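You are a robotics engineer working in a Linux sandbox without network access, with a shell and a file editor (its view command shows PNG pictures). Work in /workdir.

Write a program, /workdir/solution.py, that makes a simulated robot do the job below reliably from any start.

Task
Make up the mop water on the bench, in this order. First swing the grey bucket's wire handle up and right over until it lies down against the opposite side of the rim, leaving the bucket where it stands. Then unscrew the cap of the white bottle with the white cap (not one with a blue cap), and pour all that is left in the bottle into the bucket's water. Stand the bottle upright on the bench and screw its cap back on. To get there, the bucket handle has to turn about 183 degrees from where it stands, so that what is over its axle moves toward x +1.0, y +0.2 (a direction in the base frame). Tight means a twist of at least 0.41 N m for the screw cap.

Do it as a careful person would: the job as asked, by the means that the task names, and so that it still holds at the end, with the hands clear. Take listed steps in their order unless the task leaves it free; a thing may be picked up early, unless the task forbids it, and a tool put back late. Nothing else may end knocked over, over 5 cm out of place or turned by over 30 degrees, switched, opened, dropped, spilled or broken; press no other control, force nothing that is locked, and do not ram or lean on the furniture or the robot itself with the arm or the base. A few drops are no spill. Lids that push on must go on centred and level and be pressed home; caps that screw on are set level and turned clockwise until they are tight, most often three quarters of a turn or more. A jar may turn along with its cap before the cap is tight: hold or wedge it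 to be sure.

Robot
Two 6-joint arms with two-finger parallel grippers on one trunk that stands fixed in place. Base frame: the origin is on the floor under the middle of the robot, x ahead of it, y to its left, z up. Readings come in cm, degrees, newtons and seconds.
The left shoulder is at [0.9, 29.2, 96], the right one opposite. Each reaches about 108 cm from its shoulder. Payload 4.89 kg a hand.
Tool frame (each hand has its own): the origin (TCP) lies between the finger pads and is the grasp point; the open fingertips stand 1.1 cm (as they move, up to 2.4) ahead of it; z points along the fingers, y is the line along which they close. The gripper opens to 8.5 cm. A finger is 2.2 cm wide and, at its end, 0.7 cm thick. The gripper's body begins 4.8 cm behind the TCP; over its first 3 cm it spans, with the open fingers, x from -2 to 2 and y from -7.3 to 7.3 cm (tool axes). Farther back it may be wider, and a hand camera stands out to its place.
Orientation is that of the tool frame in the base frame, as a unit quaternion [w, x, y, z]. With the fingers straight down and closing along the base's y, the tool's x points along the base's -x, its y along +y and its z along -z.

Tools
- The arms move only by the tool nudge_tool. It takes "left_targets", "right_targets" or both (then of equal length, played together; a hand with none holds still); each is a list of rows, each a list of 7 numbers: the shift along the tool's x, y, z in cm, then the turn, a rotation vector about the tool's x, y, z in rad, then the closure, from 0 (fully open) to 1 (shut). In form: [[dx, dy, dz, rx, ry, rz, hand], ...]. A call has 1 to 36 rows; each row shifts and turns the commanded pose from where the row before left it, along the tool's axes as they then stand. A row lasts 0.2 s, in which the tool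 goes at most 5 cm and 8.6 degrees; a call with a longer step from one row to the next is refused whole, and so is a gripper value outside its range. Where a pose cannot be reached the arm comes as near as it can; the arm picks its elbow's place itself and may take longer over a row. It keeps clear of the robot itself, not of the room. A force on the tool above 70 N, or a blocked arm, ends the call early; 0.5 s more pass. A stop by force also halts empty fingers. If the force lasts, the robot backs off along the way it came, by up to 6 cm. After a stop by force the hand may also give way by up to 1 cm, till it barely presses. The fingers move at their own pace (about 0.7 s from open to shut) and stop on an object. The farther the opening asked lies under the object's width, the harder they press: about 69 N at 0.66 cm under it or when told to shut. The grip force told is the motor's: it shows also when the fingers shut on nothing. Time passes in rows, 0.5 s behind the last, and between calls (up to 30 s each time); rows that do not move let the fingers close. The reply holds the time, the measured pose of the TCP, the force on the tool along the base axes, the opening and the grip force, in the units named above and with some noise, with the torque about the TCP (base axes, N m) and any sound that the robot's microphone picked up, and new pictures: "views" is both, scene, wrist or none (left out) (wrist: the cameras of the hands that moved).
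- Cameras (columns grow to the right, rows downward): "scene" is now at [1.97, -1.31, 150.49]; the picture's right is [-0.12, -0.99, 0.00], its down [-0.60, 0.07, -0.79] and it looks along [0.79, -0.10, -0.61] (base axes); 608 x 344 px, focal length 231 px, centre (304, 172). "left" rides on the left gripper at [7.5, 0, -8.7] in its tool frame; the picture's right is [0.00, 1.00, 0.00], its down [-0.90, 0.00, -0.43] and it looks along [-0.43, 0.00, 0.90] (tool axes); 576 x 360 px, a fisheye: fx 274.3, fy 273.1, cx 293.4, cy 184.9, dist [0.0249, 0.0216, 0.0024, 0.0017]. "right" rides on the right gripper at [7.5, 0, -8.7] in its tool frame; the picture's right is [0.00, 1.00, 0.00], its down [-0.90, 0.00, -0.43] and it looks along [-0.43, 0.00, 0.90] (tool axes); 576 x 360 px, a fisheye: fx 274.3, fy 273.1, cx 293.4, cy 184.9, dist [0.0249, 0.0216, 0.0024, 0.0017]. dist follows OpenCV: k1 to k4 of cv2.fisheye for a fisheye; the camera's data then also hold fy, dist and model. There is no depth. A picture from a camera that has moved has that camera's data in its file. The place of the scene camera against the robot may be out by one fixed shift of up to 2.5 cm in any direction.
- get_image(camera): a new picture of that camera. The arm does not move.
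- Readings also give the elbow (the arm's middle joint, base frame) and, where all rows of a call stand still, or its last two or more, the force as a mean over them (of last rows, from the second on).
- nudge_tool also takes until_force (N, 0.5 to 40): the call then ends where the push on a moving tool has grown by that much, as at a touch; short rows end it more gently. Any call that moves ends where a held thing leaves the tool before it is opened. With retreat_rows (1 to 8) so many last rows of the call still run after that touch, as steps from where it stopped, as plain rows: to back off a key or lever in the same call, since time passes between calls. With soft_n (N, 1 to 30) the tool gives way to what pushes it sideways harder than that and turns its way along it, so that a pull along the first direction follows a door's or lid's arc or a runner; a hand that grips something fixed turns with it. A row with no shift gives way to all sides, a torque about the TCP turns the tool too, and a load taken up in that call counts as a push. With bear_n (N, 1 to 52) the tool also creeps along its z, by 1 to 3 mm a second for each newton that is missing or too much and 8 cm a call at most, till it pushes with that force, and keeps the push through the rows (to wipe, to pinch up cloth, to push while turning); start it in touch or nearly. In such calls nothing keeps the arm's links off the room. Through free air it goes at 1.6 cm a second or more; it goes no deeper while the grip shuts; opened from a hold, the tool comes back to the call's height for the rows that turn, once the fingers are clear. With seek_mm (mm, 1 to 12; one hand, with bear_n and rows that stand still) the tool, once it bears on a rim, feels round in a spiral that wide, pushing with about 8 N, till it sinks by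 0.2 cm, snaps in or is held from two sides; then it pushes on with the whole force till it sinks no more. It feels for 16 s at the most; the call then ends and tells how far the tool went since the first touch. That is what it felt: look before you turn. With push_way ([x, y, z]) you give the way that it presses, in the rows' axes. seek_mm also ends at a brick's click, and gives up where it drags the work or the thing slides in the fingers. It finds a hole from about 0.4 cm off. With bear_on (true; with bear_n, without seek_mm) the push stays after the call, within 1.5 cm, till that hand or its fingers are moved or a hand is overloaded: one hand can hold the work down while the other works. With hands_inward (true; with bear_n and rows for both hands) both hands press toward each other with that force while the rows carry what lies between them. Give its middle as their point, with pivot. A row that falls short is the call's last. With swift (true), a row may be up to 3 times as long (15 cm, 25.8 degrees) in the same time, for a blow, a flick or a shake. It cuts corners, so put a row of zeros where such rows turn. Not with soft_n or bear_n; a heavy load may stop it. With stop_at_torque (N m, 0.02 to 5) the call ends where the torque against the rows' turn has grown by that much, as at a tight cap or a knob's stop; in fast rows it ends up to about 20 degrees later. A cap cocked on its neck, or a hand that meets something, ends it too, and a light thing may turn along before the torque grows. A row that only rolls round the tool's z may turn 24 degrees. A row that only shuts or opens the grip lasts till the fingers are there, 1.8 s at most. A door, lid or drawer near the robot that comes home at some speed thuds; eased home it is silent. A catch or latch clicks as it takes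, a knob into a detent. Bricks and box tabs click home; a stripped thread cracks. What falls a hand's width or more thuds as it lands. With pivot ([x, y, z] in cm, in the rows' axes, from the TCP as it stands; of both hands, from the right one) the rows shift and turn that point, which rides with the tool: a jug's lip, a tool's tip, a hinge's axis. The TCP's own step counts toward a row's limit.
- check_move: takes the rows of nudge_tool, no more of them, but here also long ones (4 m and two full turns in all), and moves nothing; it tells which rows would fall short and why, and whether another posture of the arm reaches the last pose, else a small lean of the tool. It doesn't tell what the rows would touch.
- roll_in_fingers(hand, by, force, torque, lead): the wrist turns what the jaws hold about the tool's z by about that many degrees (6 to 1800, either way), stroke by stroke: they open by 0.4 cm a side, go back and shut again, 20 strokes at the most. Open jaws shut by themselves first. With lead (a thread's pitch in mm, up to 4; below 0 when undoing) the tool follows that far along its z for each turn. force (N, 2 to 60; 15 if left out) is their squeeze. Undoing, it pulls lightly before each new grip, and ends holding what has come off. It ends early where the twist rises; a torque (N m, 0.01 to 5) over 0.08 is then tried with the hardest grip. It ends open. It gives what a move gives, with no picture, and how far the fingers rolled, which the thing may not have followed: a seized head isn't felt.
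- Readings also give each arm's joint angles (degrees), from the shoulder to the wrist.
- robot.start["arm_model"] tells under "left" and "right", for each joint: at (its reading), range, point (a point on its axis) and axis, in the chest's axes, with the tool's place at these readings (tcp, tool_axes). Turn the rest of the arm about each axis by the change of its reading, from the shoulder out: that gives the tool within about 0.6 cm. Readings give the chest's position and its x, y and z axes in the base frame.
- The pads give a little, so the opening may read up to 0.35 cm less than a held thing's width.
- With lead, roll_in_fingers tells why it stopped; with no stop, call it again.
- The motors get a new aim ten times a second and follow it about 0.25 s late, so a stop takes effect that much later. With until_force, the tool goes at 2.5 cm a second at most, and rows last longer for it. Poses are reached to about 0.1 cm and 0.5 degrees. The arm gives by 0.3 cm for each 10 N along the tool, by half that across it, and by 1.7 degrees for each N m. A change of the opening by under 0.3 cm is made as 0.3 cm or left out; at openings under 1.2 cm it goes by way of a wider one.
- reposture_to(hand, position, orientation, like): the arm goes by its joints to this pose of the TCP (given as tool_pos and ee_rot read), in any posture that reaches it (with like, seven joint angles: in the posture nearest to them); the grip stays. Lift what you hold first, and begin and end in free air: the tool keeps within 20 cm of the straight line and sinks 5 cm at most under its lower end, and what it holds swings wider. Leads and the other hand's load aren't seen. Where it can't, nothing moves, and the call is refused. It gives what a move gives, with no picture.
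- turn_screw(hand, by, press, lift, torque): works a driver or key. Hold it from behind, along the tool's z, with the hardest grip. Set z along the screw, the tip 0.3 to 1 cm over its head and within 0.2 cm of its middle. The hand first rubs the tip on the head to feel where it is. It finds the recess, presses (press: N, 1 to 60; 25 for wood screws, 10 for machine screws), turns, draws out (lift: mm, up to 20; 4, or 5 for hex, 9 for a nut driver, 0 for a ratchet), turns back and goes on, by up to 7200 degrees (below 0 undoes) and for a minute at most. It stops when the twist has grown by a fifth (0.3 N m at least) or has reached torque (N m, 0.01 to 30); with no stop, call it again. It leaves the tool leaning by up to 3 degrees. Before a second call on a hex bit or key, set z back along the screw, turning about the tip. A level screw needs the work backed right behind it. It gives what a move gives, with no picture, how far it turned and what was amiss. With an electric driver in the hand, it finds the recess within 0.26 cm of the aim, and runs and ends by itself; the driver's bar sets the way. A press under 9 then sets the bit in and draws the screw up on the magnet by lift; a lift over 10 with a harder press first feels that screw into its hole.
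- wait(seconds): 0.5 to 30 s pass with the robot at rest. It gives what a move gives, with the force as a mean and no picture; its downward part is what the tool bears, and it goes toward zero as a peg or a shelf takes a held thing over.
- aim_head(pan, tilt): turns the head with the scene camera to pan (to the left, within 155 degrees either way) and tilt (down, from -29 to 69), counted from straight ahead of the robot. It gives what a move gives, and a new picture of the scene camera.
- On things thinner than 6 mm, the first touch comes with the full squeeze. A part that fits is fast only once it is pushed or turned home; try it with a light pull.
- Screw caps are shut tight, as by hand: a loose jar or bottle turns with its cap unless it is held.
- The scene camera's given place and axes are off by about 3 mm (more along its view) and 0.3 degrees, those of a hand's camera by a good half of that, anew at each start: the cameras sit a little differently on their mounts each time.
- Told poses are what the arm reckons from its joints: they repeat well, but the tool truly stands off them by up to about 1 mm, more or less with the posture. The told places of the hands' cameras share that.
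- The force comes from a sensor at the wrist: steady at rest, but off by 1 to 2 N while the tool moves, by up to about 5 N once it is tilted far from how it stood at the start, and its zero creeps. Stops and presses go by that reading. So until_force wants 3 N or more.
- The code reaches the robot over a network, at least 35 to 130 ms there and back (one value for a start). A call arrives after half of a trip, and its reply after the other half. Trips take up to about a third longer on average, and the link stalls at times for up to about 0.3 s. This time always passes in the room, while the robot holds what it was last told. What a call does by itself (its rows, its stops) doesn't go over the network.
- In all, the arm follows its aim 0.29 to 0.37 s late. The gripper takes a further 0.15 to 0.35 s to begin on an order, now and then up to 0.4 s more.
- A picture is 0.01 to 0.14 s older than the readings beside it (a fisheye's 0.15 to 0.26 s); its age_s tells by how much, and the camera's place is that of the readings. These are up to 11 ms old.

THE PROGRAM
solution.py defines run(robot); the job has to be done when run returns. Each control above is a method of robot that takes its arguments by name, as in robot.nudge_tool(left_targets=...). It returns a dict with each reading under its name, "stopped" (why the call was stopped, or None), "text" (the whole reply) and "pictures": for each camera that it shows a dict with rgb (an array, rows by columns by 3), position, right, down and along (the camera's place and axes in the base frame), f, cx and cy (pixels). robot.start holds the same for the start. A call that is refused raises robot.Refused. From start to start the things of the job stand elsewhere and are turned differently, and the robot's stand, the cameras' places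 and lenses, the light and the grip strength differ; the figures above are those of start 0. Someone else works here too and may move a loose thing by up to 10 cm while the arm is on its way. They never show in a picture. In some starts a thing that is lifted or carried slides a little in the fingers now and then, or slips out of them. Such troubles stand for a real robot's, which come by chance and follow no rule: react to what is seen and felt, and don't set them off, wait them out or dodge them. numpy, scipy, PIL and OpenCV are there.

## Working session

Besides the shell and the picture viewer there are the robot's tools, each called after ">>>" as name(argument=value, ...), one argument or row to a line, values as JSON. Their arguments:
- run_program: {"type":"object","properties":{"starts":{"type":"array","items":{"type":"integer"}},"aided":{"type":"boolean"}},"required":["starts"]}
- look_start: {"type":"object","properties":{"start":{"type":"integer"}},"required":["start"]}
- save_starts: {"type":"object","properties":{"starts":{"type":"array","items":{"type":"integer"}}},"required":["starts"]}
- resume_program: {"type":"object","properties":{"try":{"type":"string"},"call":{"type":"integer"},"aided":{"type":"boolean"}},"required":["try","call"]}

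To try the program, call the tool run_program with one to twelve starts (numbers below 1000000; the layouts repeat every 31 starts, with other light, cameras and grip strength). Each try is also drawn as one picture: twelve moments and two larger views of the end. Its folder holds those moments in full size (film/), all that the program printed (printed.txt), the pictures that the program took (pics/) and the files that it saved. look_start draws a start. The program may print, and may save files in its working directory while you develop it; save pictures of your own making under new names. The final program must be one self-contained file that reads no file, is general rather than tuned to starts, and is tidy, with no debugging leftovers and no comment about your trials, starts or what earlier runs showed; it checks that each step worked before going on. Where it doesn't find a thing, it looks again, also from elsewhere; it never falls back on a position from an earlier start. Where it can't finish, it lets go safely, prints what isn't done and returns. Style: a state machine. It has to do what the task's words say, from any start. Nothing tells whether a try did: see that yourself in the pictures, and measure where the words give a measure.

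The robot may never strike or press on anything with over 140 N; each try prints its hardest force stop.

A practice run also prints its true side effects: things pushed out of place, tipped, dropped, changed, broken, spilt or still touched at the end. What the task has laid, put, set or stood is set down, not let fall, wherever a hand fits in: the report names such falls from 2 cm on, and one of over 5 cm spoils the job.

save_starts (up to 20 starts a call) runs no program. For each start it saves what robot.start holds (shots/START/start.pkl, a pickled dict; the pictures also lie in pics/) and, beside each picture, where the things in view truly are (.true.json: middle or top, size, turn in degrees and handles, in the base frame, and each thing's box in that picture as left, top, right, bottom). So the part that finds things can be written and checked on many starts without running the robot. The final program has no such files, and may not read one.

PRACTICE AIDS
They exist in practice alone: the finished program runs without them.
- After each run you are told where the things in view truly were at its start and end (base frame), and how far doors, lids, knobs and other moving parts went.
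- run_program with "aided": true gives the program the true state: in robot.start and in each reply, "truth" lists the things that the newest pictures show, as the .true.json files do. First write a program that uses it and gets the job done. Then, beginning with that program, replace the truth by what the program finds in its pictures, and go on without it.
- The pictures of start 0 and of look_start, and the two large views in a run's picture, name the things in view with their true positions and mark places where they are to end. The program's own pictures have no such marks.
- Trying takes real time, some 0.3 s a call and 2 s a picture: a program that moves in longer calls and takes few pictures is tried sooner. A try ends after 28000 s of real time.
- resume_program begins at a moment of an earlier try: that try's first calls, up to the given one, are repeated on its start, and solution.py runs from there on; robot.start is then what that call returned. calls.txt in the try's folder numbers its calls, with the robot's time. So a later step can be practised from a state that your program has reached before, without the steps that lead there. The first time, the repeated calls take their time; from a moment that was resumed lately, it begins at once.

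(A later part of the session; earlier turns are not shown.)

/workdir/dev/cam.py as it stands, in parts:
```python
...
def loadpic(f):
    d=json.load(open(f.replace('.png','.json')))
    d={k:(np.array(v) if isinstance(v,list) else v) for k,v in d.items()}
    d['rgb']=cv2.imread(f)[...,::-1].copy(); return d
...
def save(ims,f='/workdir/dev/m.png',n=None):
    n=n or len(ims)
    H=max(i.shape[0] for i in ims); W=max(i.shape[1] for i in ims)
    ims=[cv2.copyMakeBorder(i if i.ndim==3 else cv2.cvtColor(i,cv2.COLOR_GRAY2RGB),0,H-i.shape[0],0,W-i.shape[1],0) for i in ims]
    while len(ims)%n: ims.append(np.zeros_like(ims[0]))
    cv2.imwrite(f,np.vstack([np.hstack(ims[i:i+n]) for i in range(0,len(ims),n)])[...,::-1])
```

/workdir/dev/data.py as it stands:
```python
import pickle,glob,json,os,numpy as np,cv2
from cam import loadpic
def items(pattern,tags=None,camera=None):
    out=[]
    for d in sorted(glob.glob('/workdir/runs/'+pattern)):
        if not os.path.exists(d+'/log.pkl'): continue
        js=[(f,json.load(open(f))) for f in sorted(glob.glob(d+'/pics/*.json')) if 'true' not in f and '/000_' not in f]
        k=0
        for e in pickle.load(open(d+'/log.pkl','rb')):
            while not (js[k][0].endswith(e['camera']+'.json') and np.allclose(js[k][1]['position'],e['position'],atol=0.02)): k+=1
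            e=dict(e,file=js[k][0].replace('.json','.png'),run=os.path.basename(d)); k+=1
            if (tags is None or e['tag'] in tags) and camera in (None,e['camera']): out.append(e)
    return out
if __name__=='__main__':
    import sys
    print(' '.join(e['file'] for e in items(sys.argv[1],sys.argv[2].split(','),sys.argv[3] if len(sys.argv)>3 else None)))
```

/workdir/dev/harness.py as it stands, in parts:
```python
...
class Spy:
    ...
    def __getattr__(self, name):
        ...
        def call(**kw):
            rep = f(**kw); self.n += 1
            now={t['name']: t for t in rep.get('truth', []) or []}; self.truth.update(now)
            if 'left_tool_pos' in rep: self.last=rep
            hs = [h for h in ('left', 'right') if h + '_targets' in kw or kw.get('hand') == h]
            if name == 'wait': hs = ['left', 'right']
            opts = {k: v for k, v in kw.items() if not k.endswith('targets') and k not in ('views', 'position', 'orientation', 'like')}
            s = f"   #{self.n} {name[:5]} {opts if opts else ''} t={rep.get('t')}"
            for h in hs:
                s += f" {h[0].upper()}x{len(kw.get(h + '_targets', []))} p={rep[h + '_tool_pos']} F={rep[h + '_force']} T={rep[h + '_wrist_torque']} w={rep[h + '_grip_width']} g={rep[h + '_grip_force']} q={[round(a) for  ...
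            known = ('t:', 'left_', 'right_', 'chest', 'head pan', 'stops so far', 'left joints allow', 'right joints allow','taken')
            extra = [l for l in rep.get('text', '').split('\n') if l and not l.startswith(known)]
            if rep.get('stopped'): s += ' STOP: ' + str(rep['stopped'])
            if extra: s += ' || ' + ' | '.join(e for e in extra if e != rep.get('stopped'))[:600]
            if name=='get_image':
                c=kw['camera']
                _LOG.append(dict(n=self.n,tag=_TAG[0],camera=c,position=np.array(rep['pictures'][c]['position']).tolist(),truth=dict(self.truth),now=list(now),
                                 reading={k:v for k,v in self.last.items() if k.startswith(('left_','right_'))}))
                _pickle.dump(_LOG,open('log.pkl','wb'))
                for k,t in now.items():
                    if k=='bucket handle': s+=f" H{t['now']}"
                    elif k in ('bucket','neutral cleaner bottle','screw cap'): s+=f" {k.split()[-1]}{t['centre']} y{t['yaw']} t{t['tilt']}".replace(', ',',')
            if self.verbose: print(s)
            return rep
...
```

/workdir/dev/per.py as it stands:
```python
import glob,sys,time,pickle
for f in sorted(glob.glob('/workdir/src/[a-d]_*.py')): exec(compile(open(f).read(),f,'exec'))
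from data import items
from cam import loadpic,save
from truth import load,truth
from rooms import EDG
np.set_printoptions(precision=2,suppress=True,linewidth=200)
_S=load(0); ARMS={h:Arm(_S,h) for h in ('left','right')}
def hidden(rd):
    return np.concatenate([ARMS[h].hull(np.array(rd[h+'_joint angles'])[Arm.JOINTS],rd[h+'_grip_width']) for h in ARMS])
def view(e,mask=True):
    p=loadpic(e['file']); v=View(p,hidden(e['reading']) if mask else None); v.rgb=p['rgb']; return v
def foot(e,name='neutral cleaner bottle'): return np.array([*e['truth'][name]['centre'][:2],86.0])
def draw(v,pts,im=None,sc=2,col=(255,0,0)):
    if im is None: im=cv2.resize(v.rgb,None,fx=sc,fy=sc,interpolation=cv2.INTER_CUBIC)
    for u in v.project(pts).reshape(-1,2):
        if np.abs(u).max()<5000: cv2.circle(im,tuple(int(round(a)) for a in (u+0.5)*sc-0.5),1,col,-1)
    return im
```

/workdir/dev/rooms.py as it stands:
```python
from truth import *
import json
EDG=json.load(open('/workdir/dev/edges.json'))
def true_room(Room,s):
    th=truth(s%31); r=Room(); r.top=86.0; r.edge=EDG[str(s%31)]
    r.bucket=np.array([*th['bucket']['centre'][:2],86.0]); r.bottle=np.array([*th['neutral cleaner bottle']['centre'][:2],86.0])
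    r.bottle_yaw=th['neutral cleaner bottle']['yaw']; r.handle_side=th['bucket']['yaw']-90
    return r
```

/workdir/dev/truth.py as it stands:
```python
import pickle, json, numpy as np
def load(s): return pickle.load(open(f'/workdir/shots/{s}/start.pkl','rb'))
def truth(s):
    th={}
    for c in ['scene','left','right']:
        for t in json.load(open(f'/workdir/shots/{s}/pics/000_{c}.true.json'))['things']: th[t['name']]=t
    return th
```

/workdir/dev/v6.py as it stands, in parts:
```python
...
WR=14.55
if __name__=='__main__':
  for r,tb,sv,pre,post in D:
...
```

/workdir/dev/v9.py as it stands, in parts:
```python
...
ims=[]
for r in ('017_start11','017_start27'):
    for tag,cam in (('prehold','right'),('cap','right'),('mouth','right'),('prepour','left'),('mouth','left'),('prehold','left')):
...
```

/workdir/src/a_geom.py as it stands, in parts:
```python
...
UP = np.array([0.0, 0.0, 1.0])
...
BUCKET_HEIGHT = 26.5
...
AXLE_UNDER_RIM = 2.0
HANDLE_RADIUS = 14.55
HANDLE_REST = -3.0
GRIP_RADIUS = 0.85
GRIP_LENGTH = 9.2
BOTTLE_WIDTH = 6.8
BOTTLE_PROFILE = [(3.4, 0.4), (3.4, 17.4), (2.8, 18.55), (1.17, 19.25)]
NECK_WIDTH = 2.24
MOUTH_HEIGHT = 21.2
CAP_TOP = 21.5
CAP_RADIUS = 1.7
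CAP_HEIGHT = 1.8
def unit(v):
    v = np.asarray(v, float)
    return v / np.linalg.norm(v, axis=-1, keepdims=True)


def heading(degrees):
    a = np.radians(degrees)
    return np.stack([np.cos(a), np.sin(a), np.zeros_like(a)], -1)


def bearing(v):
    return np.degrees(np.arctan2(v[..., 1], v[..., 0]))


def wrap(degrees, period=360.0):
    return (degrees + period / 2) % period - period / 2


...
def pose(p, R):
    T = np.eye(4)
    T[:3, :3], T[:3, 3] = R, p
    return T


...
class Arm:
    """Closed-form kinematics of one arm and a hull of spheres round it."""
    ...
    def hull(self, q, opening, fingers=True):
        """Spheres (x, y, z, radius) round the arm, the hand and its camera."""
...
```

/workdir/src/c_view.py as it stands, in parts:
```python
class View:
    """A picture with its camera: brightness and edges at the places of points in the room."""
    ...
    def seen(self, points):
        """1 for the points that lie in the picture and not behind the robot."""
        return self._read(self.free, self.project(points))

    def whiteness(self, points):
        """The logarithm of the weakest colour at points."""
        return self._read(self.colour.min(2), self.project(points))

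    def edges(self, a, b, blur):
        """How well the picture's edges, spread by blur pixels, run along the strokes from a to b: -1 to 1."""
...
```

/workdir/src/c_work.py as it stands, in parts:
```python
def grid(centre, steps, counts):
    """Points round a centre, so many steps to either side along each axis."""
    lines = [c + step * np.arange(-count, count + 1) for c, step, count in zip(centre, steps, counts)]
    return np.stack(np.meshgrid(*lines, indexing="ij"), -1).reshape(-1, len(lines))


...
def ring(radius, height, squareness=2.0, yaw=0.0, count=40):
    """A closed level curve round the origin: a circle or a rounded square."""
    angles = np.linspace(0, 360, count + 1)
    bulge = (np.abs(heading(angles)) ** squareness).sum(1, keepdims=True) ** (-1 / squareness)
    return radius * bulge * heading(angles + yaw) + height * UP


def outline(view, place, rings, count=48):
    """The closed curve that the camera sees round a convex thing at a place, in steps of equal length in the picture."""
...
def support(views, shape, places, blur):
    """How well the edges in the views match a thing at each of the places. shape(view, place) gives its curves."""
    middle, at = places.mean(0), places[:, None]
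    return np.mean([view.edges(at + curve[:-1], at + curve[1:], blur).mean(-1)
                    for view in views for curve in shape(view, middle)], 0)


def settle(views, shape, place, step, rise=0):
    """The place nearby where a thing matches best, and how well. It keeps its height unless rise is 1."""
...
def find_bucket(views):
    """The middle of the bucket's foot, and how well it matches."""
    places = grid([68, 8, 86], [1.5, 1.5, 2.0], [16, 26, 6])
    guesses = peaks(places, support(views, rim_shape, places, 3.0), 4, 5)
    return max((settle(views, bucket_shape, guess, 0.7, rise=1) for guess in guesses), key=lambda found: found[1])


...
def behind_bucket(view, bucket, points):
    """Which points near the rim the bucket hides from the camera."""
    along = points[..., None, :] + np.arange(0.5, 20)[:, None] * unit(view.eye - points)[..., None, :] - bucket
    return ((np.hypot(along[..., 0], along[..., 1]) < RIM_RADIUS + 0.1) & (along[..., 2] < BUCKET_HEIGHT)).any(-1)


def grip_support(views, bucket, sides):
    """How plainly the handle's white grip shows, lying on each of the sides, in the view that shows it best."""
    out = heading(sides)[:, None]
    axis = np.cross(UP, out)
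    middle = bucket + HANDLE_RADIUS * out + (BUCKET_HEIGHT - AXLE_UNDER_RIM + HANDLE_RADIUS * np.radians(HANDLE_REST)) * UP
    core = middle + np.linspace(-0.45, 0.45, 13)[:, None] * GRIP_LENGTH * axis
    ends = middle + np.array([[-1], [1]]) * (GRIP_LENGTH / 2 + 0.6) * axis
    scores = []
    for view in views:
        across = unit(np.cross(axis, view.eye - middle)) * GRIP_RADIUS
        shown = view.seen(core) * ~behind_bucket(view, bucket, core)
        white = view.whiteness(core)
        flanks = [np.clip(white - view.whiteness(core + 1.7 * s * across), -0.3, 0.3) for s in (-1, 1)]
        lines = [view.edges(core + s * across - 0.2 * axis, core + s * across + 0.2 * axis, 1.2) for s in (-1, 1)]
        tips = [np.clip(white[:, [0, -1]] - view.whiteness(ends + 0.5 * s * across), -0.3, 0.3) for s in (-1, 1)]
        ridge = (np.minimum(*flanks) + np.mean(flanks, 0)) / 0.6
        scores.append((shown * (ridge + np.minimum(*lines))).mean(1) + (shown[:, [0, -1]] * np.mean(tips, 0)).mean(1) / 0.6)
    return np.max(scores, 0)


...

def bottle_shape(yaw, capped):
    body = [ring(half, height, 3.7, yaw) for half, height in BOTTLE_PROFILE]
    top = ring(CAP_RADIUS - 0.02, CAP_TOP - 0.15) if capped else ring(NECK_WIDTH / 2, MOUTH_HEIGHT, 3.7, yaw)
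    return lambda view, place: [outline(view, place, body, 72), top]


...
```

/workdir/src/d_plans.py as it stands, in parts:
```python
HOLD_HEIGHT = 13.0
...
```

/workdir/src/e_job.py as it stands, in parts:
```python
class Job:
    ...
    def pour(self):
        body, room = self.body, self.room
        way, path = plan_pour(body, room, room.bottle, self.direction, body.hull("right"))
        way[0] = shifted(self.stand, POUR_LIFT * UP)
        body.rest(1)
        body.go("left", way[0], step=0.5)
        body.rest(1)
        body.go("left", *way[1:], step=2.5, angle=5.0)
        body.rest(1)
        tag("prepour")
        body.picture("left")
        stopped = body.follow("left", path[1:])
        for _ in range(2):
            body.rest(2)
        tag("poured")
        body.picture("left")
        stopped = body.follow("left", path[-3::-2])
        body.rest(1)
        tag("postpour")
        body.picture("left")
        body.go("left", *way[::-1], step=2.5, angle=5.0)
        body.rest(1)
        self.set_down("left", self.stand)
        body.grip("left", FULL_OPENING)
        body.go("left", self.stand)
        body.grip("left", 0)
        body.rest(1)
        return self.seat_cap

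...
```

View /workdir/dev/m2.png

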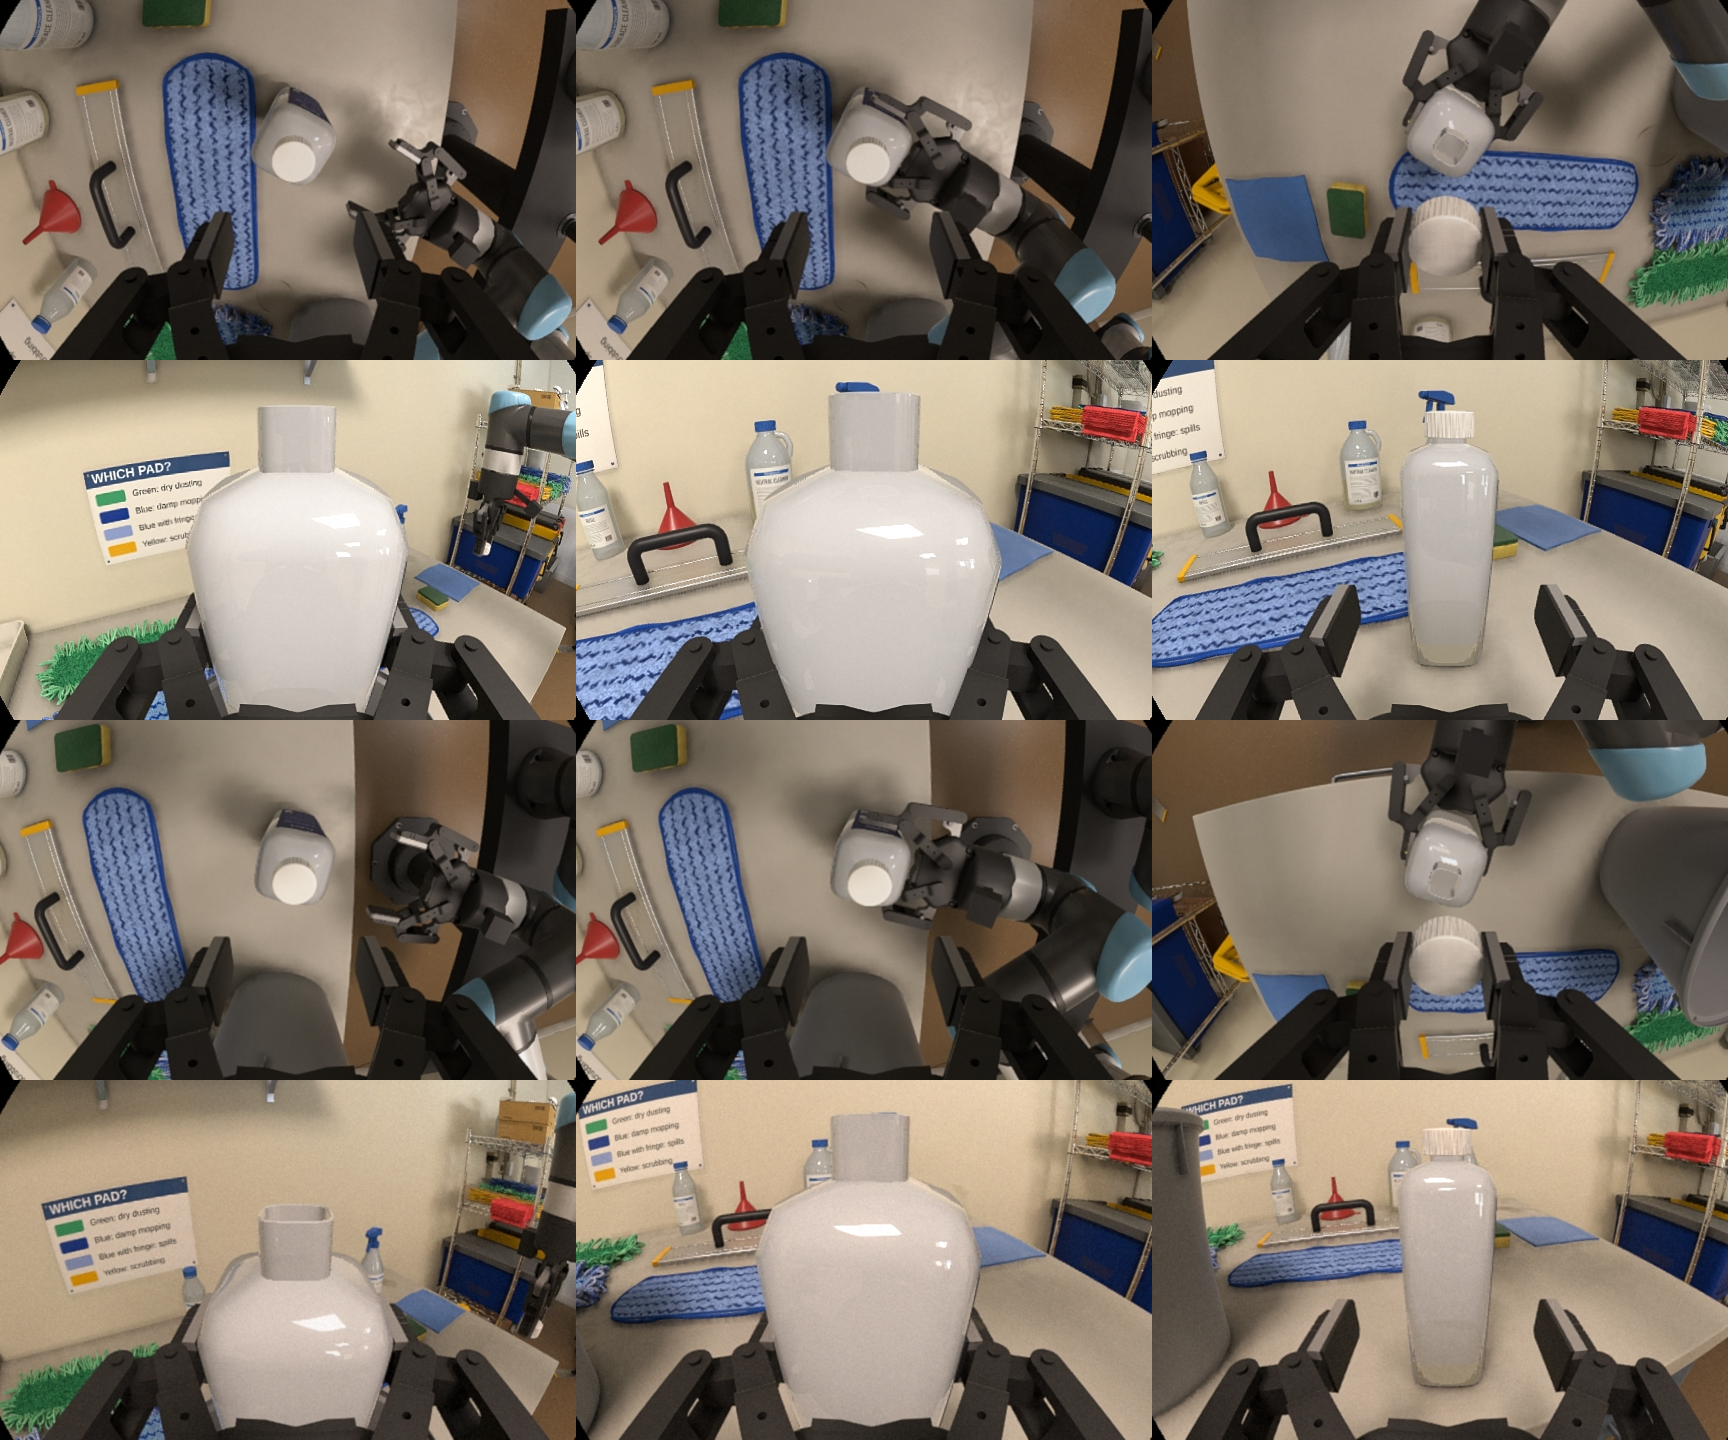

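```bash
cd /workdir/dev; sed -n '/===== pour/,/===== tighten/p' ../runs/017_start27/printed.txt | cut -c1-260; cat > v10.py <<'E'
from per import *
from scipy.spatial.transform import Rotation
def own(e):
    p=loadpic(e['file']); h=e['camera']; rd=e['reading']
    v=View(p,ARMS[h].hull(np.array(rd[h+'_joint angles'])[Arm.JOINTS],rd[h+'_grip_width'])); v.rgb=p['rgb']; return v
def held_shape(yaw):
    neck=[ring(NECK_WIDTH/2,h,3.7,yaw) for h in (19.4,MOUTH_HEIGHT)]; body=[ring(half,h,3.7,yaw) for half,h in BOTTLE_PROFILE]
    return lambda v,p:[outline(v,p,body,96),outline(v,p,neck,32)]
def find_held(view,T):
    shape=held_shape(bearing(T[:3,2])); fits=[]
    for drop in np.arange(-2,5.1,1.0):
        places=T[:3,3]-(HOLD_HEIGHT+drop)*UP+grid([0,0,0],[0.2,0.2,0.3],[2,1,7])@T[:3,:3].T
        sc=support([view],shape,places,3.0); fits.append((sc.max(),places[sc.argmax()]))
    return settle([view],shape,max(fits,key=lambda f:f[0])[1],0.15,1)
if __name__=='__main__':
  ims=[]
  for r in sorted({e['run'] for e in items('01[67]*')}):
    o=r[4:]
    for e in items(r,['capoff','prepour','postpour','mouth'],'left'):
        rd=e['reading']; w,*xyz=rd['left_ee_rot']; T=pose(rd['left_tool_pos'],Rotation.from_quat([*xyz,w]).as_matrix())
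        v=own(e); p,s=find_held(v,T); b=e['truth']['neutral cleaner bottle']
        tr=np.array(b['centre'])-10.6*UP
        o+=f" |{e['tag'][:4]} {((p-T[:3,3])@T[:3,:3]+[13,0,0])[[0,2]]} {s:.2f} T{((tr-T[:3,3])@T[:3,:3]+[13,0,0])[[0,2]]} t{b['tilt']}"
        if r in('017_start11','017_start27') and e['tag']!='capoff': ims.append(draw(v,np.concatenate(held_shape(bearing(T[:3,2]))(v,p))+p,sc=1))
    print(o.replace('0.','.'),flush=True)
  save(ims,n=3)
E
python3 v10.py
```

```text
===== pour
   #58 wait {'seconds': 1} t=136.1 Lx0 p=[58.51,-31.66,99.02] F=[-1.6,1.8,2.8] T=[0.18,0.56,-0.21] w=6.72 g=57.9 q=[56,55,0,52,18,-131,0] Rx0 p=[58.5,-31.67,118.07] F=[0.6,0.3,-0.1] T=[-0.04,0.08,-0.01] w=3.35 g=58.9 q=[-3,4,0,80,84,90,0]
   #59 nudge  t=138.4 Lx8 p=[58.52,-31.67,103.02] F=[-2.3,1.0,1.2] T=[0.18,0.59,-0.08] w=6.75 g=58.0 q=[56,53,0,50,13,-131,0]
   #60 wait {'seconds': 1} t=140.0 Lx0 p=[58.51,-31.67,103.06] F=[-2.0,1.0,1.4] T=[0.19,0.62,-0.08] w=6.75 g=59.4 q=[56,53,0,50,13,-131,0] Rx0 p=[58.5,-31.67,118.07] F=[0.7,0.4,-0.2] T=[-0.05,0.1,-0.01] w=3.35 g=59.0 q=[-3,4,0,80,84,90,0]
   #61 nudge  t=147.2 Lx32 p=[62.58,5.84,130.72] F=[-1.7,0.7,1.0] T=[0.24,0.51,0.01] w=6.75 g=58.5 q=[16,2,0,85,-3,-76,0]
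   #62 wait {'seconds': 1} t=148.7 Lx0 p=[62.57,5.81,130.72] F=[-1.4,0.8,1.2] T=[0.26,0.54,-0.04] w=6.75 g=58.9 q=[16,2,0,85,-3,-76,0] Rx0 p=[58.5,-31.64,118.07] F=[0.3,0.2,0.3] T=[-0.01,0.03,0.0] w=3.35 g=59.1 q=[-3,4,0,80,84,90,0]
== prepour
   #63 get_i {'camera': 'left'} t=None H-93.0 bottle[62.5,5.9,125.2] y60.0 t1 bucket[63.3,4.5,99.2] y1.0 t0 cap[58.5,-31.6,116.6] y-102.0 t1
   #64 nudge  t=156.8 Lx36 p=[66.14,11.55,124.08] F=[-1.4,1.9,0.9] T=[0.19,0.48,-0.17] w=6.75 g=59.2 q=[7,3,0,94,7,-67,-107]
   #65 nudge  t=161.5 Lx20 p=[62.93,5.78,126.07] F=[-1.3,1.4,2.5] T=[0.25,0.55,-0.11] w=6.72 g=55.4 q=[16,3,0,91,4,-76,-166]
   #66 wait {'seconds': 2} t=164.1 Lx0 p=[62.93,5.79,126.07] F=[-1.6,1.2,2.5] T=[0.26,0.56,-0.06] w=6.72 g=55.7 q=[16,3,0,91,4,-76,-166] Rx0 p=[58.5,-31.64,118.08] F=[0.5,0.1,0.2] T=[0.01,0.06,-0.01] w=3.35 g=58.6 q=[-3,4,0,80,84,90,0]
   #67 wait {'seconds': 2} t=166.7 Lx0 p=[62.93,5.79,126.07] F=[-1.1,1.7,2.4] T=[0.25,0.55,-0.17] w=6.72 g=55.4 q=[16,3,0,91,4,-76,-166] Rx0 p=[58.5,-31.64,118.08] F=[0.3,0.3,0.3] T=[-0.03,0.03,-0.01] w=3.35 g=58.4 q=[-3,4,0,80,84,90,0]
== poured
   #68 get_i {'camera': 'left'} t=None H-93.0 bottle[63.3,7.1,131.4] y-116.0 t166 bucket[63.3,4.5,99.2] y1.0 t0 cap[58.5,-31.6,116.6] y-102.0 t1
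   #69 nudge  t=173.1 Lx28 p=[62.92,5.85,130.55] F=[-1.7,1.1,2.3] T=[0.26,0.54,-0.05] w=6.72 g=55.5 q=[16,3,0,85,-2,-76,0]
   #70 wait {'seconds': 1} t=174.7 Lx0 p=[62.93,5.86,130.55] F=[-1.5,1.3,2.1] T=[0.23,0.51,-0.09] w=6.72 g=55.5 q=[16,3,0,85,-2,-76,0] Rx0 p=[58.5,-31.64,118.08] F=[0.4,0.2,0.5] T=[-0.01,0.05,0.0] w=3.35 g=58.8 q=[-3,4,0,80,84,90,0]
== postpour
   #71 get_i {'camera': 'left'} t=None H-93.0 bottle[62.7,6.0,125.1] y57.0 t1 bucket[63.3,4.5,99.2] y1.0 t0 cap[58.5,-31.6,116.6] y-102.0 t1
   #72 nudge  t=182.1 Lx33 p=[58.67,-31.71,103.08] F=[-1.3,1.6,2.9] T=[0.19,0.65,-0.19] w=6.72 g=54.7 q=[56,53,0,49,12,-131,0]
   #73 wait {'seconds': 1} t=183.7 Lx0 p=[58.69,-31.73,103.04] F=[-1.3,1.7,2.8] T=[0.18,0.63,-0.21] w=6.72 g=54.6 q=[56,53,0,49,12,-131,0] Rx0 p=[58.5,-31.65,118.07] F=[0.5,-0.5,0.1] T=[0.06,0.06,0.0] w=3.35 g=58.6 q=[-3,4,0,80,84,90,0]
   #74 nudge {'until_force': 5} t=185.3 Lx17 p=[58.68,-31.75,102.08] F=[-1.2,0.7,4.8] T=[0.17,0.67,-0.05] w=6.72 g=53.9 q=[56,54,0,50,14,-131,0] STOP: stopped in row 5 (left hand): the force on the tool changed by as much as was asked; the commanded pose now l
set down stopped in row 5 (left hand): the force on the tool changed by as much as was asked; the commanded pose now lies on the row's line, as far along as the tool got 3.0799999999999983
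   #75 nudge  t=186.6 Lx1 p=[58.68,-31.75,102.08] F=[-1.4,0.8,3.3] T=[0.19,0.63,-0.06] w=8.53 g=0.1 q=[56,54,0,50,14,-131,0]
   #76 nudge  t=187.8 Lx2 p=[58.36,-31.71,99.04] F=[-1.7,0.8,4.2] T=[0.23,0.75,-0.07] w=8.53 g=0.0 q=[56,55,0,52,17,-131,0]
   #77 nudge  t=190.0 Lx1 p=[58.34,-31.7,99.02] F=[-1.8,0.8,3.7] T=[0.21,0.69,-0.05] w=6.67 g=57.4 q=[56,55,0,52,17,-131,0]
   #78 wait {'seconds': 1} t=191.6 Lx0 p=[58.34,-31.7,99.02] F=[-1.7,1.2,4.0] T=[0.22,0.73,-0.11] w=6.67 g=57.1 q=[56,55,0,52,17,-131,0] Rx0 p=[58.5,-31.64,118.08] F=[0.8,-0.3,-0.2] T=[0.04,0.11,0.0] w=3.35 g=58.2 q=[-3,4,0,80,84,90,0]
===== seat_cap
== mouth
   #79 get_i {'camera': 'left'} t=None H-93.0 bottle[58.5,-31.7,96.6] y69.0 t0 bucket[63.3,4.5,99.2] y1.0 t0 cap[58.5,-31.6,116.6] y-102.0 t1
   #80 get_i {'camera': 'right'} t=None H-93.0 bottle[58.5,-31.7,96.6] y69.0 t0 bucket[63.3,4.5,99.2] y1.0 t0 cap[58.5,-31.6,116.6] y-102.0 t1
cap in hand [-0.    0.04  0.58] 1
   #81 nudge  t=193.5 Rx5 p=[58.53,-31.64,110.6] F=[0.8,0.3,0.4] T=[-0.02,0.1,0.01] w=3.35 g=59.1 q=[-3,4,0,91,95,90,0]
== overmouth
   #82 get_i {'camera': 'left'} t=None H-93.0 bottle[58.5,-31.7,96.6] y69.0 t0 bucket[63.3,4.5,99.2] y1.0 t0 cap[58.5,-31.6,109.1] y-102.0 t1
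   #83 get_i {'camera': 'right'} t=None H-93.0 bottle[58.5,-31.7,96.6] y69.0 t0 bucket[63.3,4.5,99.2] y1.0 t0 cap[58.5,-31.6,109.1] y-102.0 t1
   #84 nudge {'until_force': 5} t=195.4 Rx10 p=[58.53,-31.63,109.52] F=[-0.3,-0.1,1.0] T=[0.01,-0.04,0.02] w=3.35 g=58.3 q=[-3,4,0,92,96,90,0] STOP: stopped in row 6 (right hand): the force on the tool changed by as much as was asked; the commanded pose now li
== touch
   #85 get_i {'camera': 'left'} t=None H-93.0 bottle[58.5,-31.7,96.6] y69.0 t0 bucket[63.3,4.5,99.2] y1.0 t0 cap[58.5,-31.6,108.1] y-102.0 t1
   #86 nudge {'bear_n': 10, 'seek_mm': 4} t=201.5 Rx10 p=[58.41,-31.74,108.36] F=[1.3,-0.8,2.4] T=[-0.01,0.13,0.02] w=3.35 g=58.9 q=[-4,4,0,95,99,90,-1] STOP: stopped in row 10 (right hand): it sank and bears again, or is held from two sides; the commanded pos
== sought
   #87 get_i {'camera': 'left'} t=None H-93.0 bottle[58.4,-31.7,96.6] y69.0 t0 bucket[63.3,4.5,99.2] y1.0 t0 cap[58.4,-31.7,106.9] y-102.0 t0
===== tighten_cap
start0 |capo [-.23 -.87] .30 T[-.28 -.32] t0 |prep [-1.93 -.5 ] .31 T[-1.77 -.45] t1 |post [-1.62 -1.02] .32 T[-1.73 -.43] t1 |mout [ .   -.63] .29 T[-.04  .03] t0
start15 |capo [-.17 -.27] .25 T[-.33 -.12] t0 |prep [-.19 -1.06] .32 T[-.31 -.21] t0 |post [-.26 -1.47] .30 T[-.28 -.44] t2 |mout [.18 .13] .25 T[-.    .37] t0
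start22
start8 |capo [-.06 -.56] .26 T[-.09 -.25] t0 |prep [-.03 -.8 ] .30 T[-.1  -.27] t0 |post [-.06 -.6 ] .29 T[-.11 -.16] t0 |mout [ .06 -.14] .27 T[.01 .12] t0
start11 |capo [-.31 -.13] .29 T[-.15  .03] t0 |prep [-.2   .04] .30 T[-.19  .07] t0 |post [-.23  .08] .31 T[-.13  .11] t0 |mout [-.02 -1.43] .33 T[ .17 -1.02] t0
start13 |capo [-.44 -.25] .32 T[-.13  .07] t0 |prep [-.46  .04] .29 T[-.11  .04] t0 |post [-.43 -.14] .28 T[-.08 -.  ] t0 |mout [-.26  .03] .31 T[.05 .26] t0
start20 |capo [-.26 -.15] .28 T[-.  -.1] t0 |prep [-.2   .37] .27 T[-.01 -.12] t0 |post [-.2   .68] .27 T[-.06 -.28] t1 |mout [-.34 -.7 ] .35 T[-.03 -.17] t0
start22 |capo [ .21 -.04] .27 T[-.03  .  ] t0 |prep [ .05 -1.02] .35 T[-.09 -.22] t1 |post [ .17 -1.35] .31 T[ .   -.44] t2 |mout [.   .06] .23 T[-.04  .  ] t0
start25
start27 |capo [ .08 -.03] .25 T[-.02 -.05] t0 |prep [-2.87 -.48] .29 T[-3.12 -.18] t1 |post [-2.86 -.75] .32 T[-3.05 -.38] t1 |mout [-.09  .43] .26 T[-.02  .15] t0
start29 |capo [-.4  -.41] .29 T[-.12  .02] t0 |prep [-.44 -.15] .30 T[-.13  .01] t0 |post [-.43 -.19] .30 T[-.08 -.03] t0 |mout [-.31 -.03] .27 T[-.03  .12] t0
start3 |capo [-.2  -.15] .26 T[-.13 -.1 ] t0 |prep [-.28 -.43] .28 T[-.1  -.11] t0 |post [-.17 -.22] .29 T[-.11 -.08] t0 |mout [-.02  .28] .27 T[.02 .26] t0
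start36 |capo [ .02 -.19] .33 T[-.06  .1 ] t0 |prep [-.03 -.24] .30 T[-.06  .06] t0 |post [-.04 -.51] .30 T[-.12 -.19] t1 |mout [.23 .71] .26 T[.04 .16] t1
start46
start47 |capo [-.23 -.02] .28 T[-.02  .04] t0 |prep [-.42 -.72] .35 T[-.17 -.15] t1 |post [-.37 -.42] .25 T[-.15 -.39] t2 |mout [-.2  -.54] .33 T[ .04 -.03] t0
start9 |capo [-.4  -.87] .30 T[-.31 -.1 ] t0 |prep [-.42 -.91] .29 T[-.34 -.14] t0 |post [-.46 -.69] .30 T[-.36 -.04] t0 |mout [-.14 -.69] .27 T[-.04  .03] t0
```

View /workdir/dev/m.png

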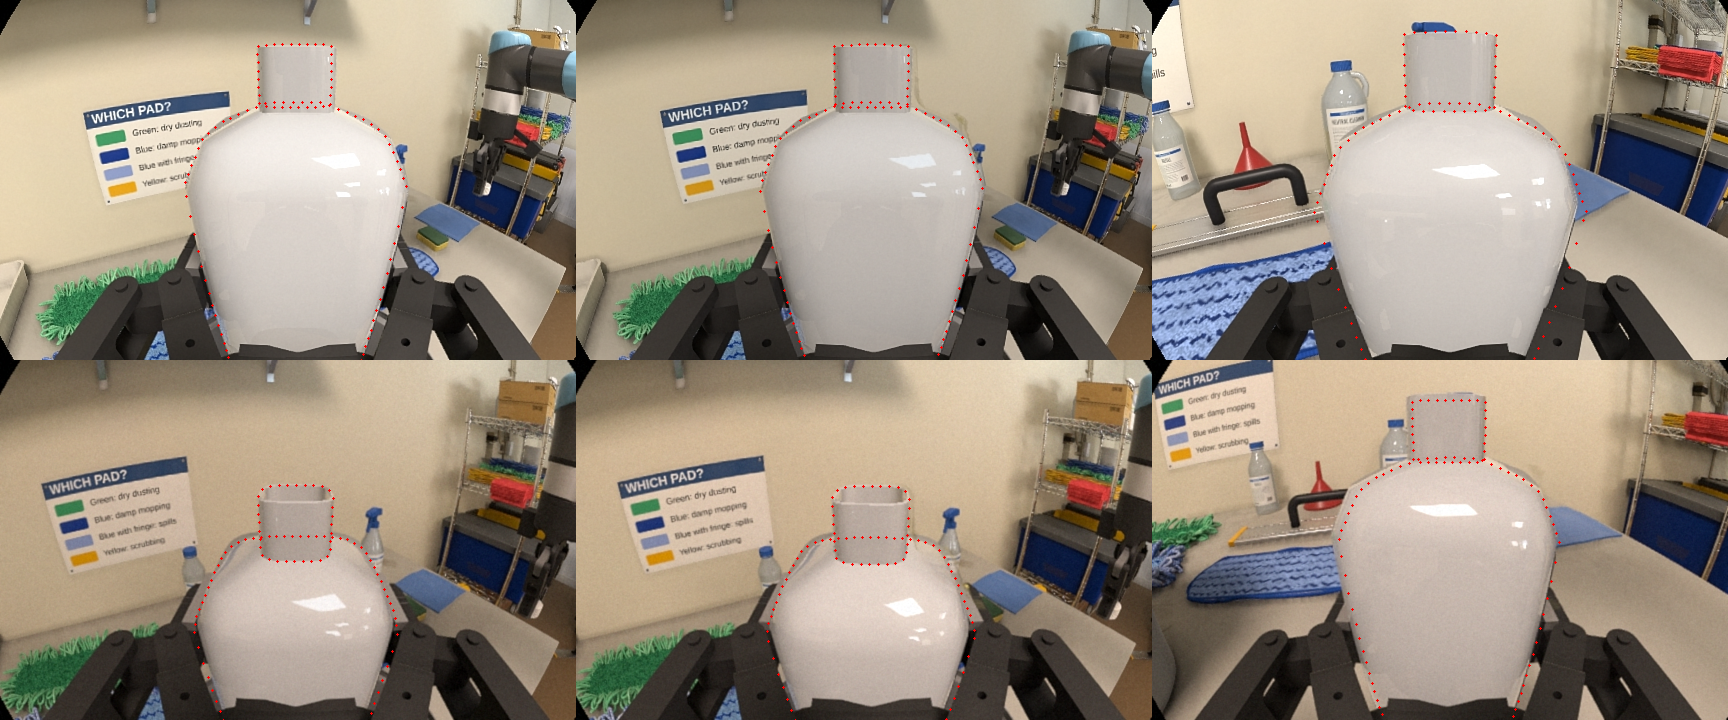

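```bash
cd /workdir/dev; python3 - <<'E'
s=open('per.py').read()
s=s.replace("p=loadpic(e['file']); v=View(p,hidden(e['reading']) if mask else None); v.rgb=p['rgb']; return v",
"p=loadpic(e['file']); h=e['camera']; rd=e['reading']; v=View(p,ARMS[h].hull(np.array(rd[h+'_joint angles'])[Arm.JOINTS],rd[h+'_grip_width'])); v.rgb=p['rgb']; return v")
open('per.py','w').write(s)
s=open('../src/c_work.py').read()
a=s.index('def grip_support'); b=s.index('def bottle_shape')
s=s[:a]+'''def rod_support(views, bucket, lines, radius):
    """How plainly a light rod shows along each of the lines near the rim, or just beside it, in the view that shows it best."""
    core, run, scores = (lines[:, 1:] + lines[:, :-1]) / 2, unit(np.diff(lines, axis=1)), []
    for view in views:
        across = unit(np.cross(run, view.eye - core))
        shown = view.seen(core) * ~behind_bucket(view, bucket, core)
        for middle in (core + shift * across for shift in np.linspace(-0.6, 0.6, 9)):
            white = np.min([view.whiteness(middle + s * (radius - 0.25) * across) for s in (-0.7, 0, 0.7)], 0)
            flanks = [np.clip(white - view.whiteness(middle + s * (radius + 0.45) * across), -0.3, 0.3) for s in (-1, 1)]
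            borders = [view.edges(at - 0.2 * run, at + 0.2 * run, 1.0) for at in (middle - radius * across, middle + radius * across)]
            scores.append((shown * ((np.minimum(*flanks) + np.mean(flanks, 0)) / 0.6 + np.minimum(*borders))).mean(1))
    return np.max(scores, 0)


def handle_support(views, bucket, sides):
    """How plainly the handle's white grip shows, lying on each of the sides, and how plainly its wire."""
    out = heading(sides)[:, None]
    axle, axis = bucket + (BUCKET_HEIGHT - AXLE_UNDER_RIM) * UP, np.cross(UP, out)
    reach = HANDLE_RADIUS * (out + np.radians(HANDLE_REST) * UP)
    grip = axle + reach + np.linspace(-0.5, 0.5, 15)[:, None] * GRIP_LENGTH * axis
    arc = np.radians(np.linspace(24, 75, 15))[:, None]
    wires = [axle + np.cos(arc) * reach + s * np.sin(arc) * HANDLE_RADIUS * axis for s in (-1, 1)]
    return rod_support(views, bucket, grip, GRIP_RADIUS), sum(rod_support(views, bucket, wire, WIRE_RADIUS) for wire in wires)


'''+s[b:]
s+='''

def find_held_bottle(view, T):
    """The middle of the foot of the open bottle that is upright in the hand at T, and how well it matches."""
    yaw = bearing(T[:3, 2])
    parts = [[ring(half, height, 3.7, yaw) for half, height in profile] for profile in (BOTTLE_PROFILE, NECK_PROFILE)]
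    shape = lambda view, place: [outline(view, place, part, count) for part, count in zip(parts, (96, 32))]
    layers = [T[:3, 3] + grid([-height, 0, 0], [0.2, 0.2, 0.3], [2, 1, 7]) @ T[:3, :3].T for height in range(10, 20)]
    scores = np.concatenate([support([view], shape, places, 3.0) for places in layers])
    return settle([view], shape, np.concatenate(layers)[scores.argmax()], 0.15, rise=1)
'''
open('../src/c_work.py','w').write(s)
s=open('../src/a_geom.py').read()
s=s.replace("GRIP_LENGTH = 9.2\n","GRIP_LENGTH = 9.2\nWIRE_RADIUS = 0.25\n").replace("MOUTH_HEIGHT = 21.2\n","MOUTH_HEIGHT = 21.2\nNECK_PROFILE = [(NECK_WIDTH / 2, 19.4), (NECK_WIDTH / 2, MOUTH_HEIGHT)]\n")
open('../src/a_geom.py','w').write(s)
E
cat > v7.py <<'E'
from v3 import *
for r,tb,sv,pre,post in D:
    ts=items(r,['survey'])[1]['truth']['bucket']['yaw']-90
    b0,s0=find_bucket(sv); b1,s1=settle(sv+[pre,pre],bucket_shape,b0,0.4,1)
    sides=np.arange(0,360,1.5); t=time.time(); g,w=handle_support(sv,b0,sides); k=g.argmax(); t=time.time()-t
    gp,wp=handle_support([pre],b1,sides); kp=gp.argmax()
    o=np.abs(wrap(sides-ts))>25
    print(f"{r[4:]:8s} {s0:.2f} side {wrap(sides[k]-ts):5.1f} {g[k]:.2f} w {w[k]:.2f} other {g[o].max():.2f} | pre {wrap(sides[kp]-ts):5.1f} {gp[kp]:.2f} {gp[o].max():.2f} | post {np.array(handle_support([post],b1,np.array([ts+180,ts]))).T.ravel()} {t:.1f}s",flush=True)
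E
python3 v7.py
```

```text
start2   0.59 side   0.5 1.75 w 1.52 other 0.59 | pre   0.5 1.60 0.19 | post [1.06 1.05 0.   0.  ] 2.5s
start8   0.62 side   0.5 1.73 w 1.70 other 0.28 | pre  -1.0 1.28 0.09 | post [0.39 1.02 0.   0.  ] 2.5s
start0   0.62 side  -0.5 1.59 w 2.96 other 0.34 | pre   1.0 1.45 0.09 | post [-0.13  0.99  0.    0.  ] 2.5s
start1   0.59 side   1.5 1.76 w 1.68 other 0.39 | pre   0.0 1.35 0.17 | post [0.86 1.29 0.   0.07] 2.5s
start15  0.57 side -101.0 0.20 w 0.52 other 0.20 | pre  -3.5 0.65 0.15 | post [ 1.6   0.61  0.   -0.  ] 2.5s
start16  0.63 side   0.0 1.74 w 2.68 other 0.31 | pre   0.0 1.63 0.09 | post [0.49 1.71 0.   0.  ] 2.6s
start25  0.62 side  -0.5 1.51 w 2.80 other 0.28 | pre   1.0 1.66 0.32 | post [0.36 1.63 0.   0.06] 2.9s
start0   0.61 side  -0.5 1.61 w 2.98 other 0.35 | pre   1.0 1.47 0.09 | post [-0.15  1.05  0.    0.  ] 2.7s
start15  0.57 side -101.0 0.20 w 0.52 other 0.20 | pre  -3.5 0.66 0.15 | post [1.58 0.74 0.   0.  ] 2.6s
start8   0.63 side   0.5 1.74 w 1.74 other 0.25 | pre  -1.0 1.21 0.07 | post [0.43 0.99 0.   0.  ] 2.6s
start11  0.58 side   0.0 1.77 w 1.62 other 0.46 | pre   0.0 1.40 0.24 | post [0.82 0.98 0.   0.  ] 2.6s
start13  0.59 side  -1.5 1.59 w 1.81 other 0.28 | pre   1.5 1.52 0.10 | post [-0.23  0.89  0.    0.  ] 2.6s
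start20  0.63 side   0.0 1.75 w 1.59 other 0.25 | pre   0.0 0.69 0.00 | post [0.91 0.77 0.   0.  ] 2.5s
start22  0.59 side   0.0 1.71 w 1.76 other 0.34 | pre   0.0 0.99 0.05 | post [0.78 0.88 0.   0.  ] 2.6s
start25  0.61 side  -0.5 1.53 w 2.83 other 0.32 | pre   1.0 1.42 0.06 | post [-0.22  1.06  0.    0.  ] 2.6s
start27  0.61 side   0.5 1.75 w 1.93 other 0.27 | pre  -1.0 0.92 0.00 | post [0.25 0.95 0.   0.  ] 2.7s
start29  0.59 side   1.5 1.75 w 1.80 other 0.41 | pre   1.5 1.46 0.19 | post [0.95 0.93 0.   0.  ] 2.6s
start3   0.64 side   0.0 1.74 w 1.90 other 0.30 | pre   0.0 1.18 0.02 | post [0.83 0.85 0.   0.  ] 2.6s
start36  0.59 side   0.0 1.75 w 1.57 other 0.33 | pre   0.0 1.44 0.19 | post [0.88 0.89 0.   0.  ] 2.7s
start46  0.55 side -105.5 0.17 w 0.85 other 0.17 | pre  -3.5 0.70 0.15 | post [1.59 0.64 0.   0.  ] 2.8s
start47  0.61 side   0.0 1.74 w 2.79 other 0.43 | pre   0.0 1.33 0.14 | post [-0.28  0.97  0.    0.  ] 2.6s
start9   0.57 side   0.5 1.74 w 1.39 other 0.49 | pre   0.5 1.58 0.18 | post [1.13 1.09 0.   0.  ] 2.5s
```

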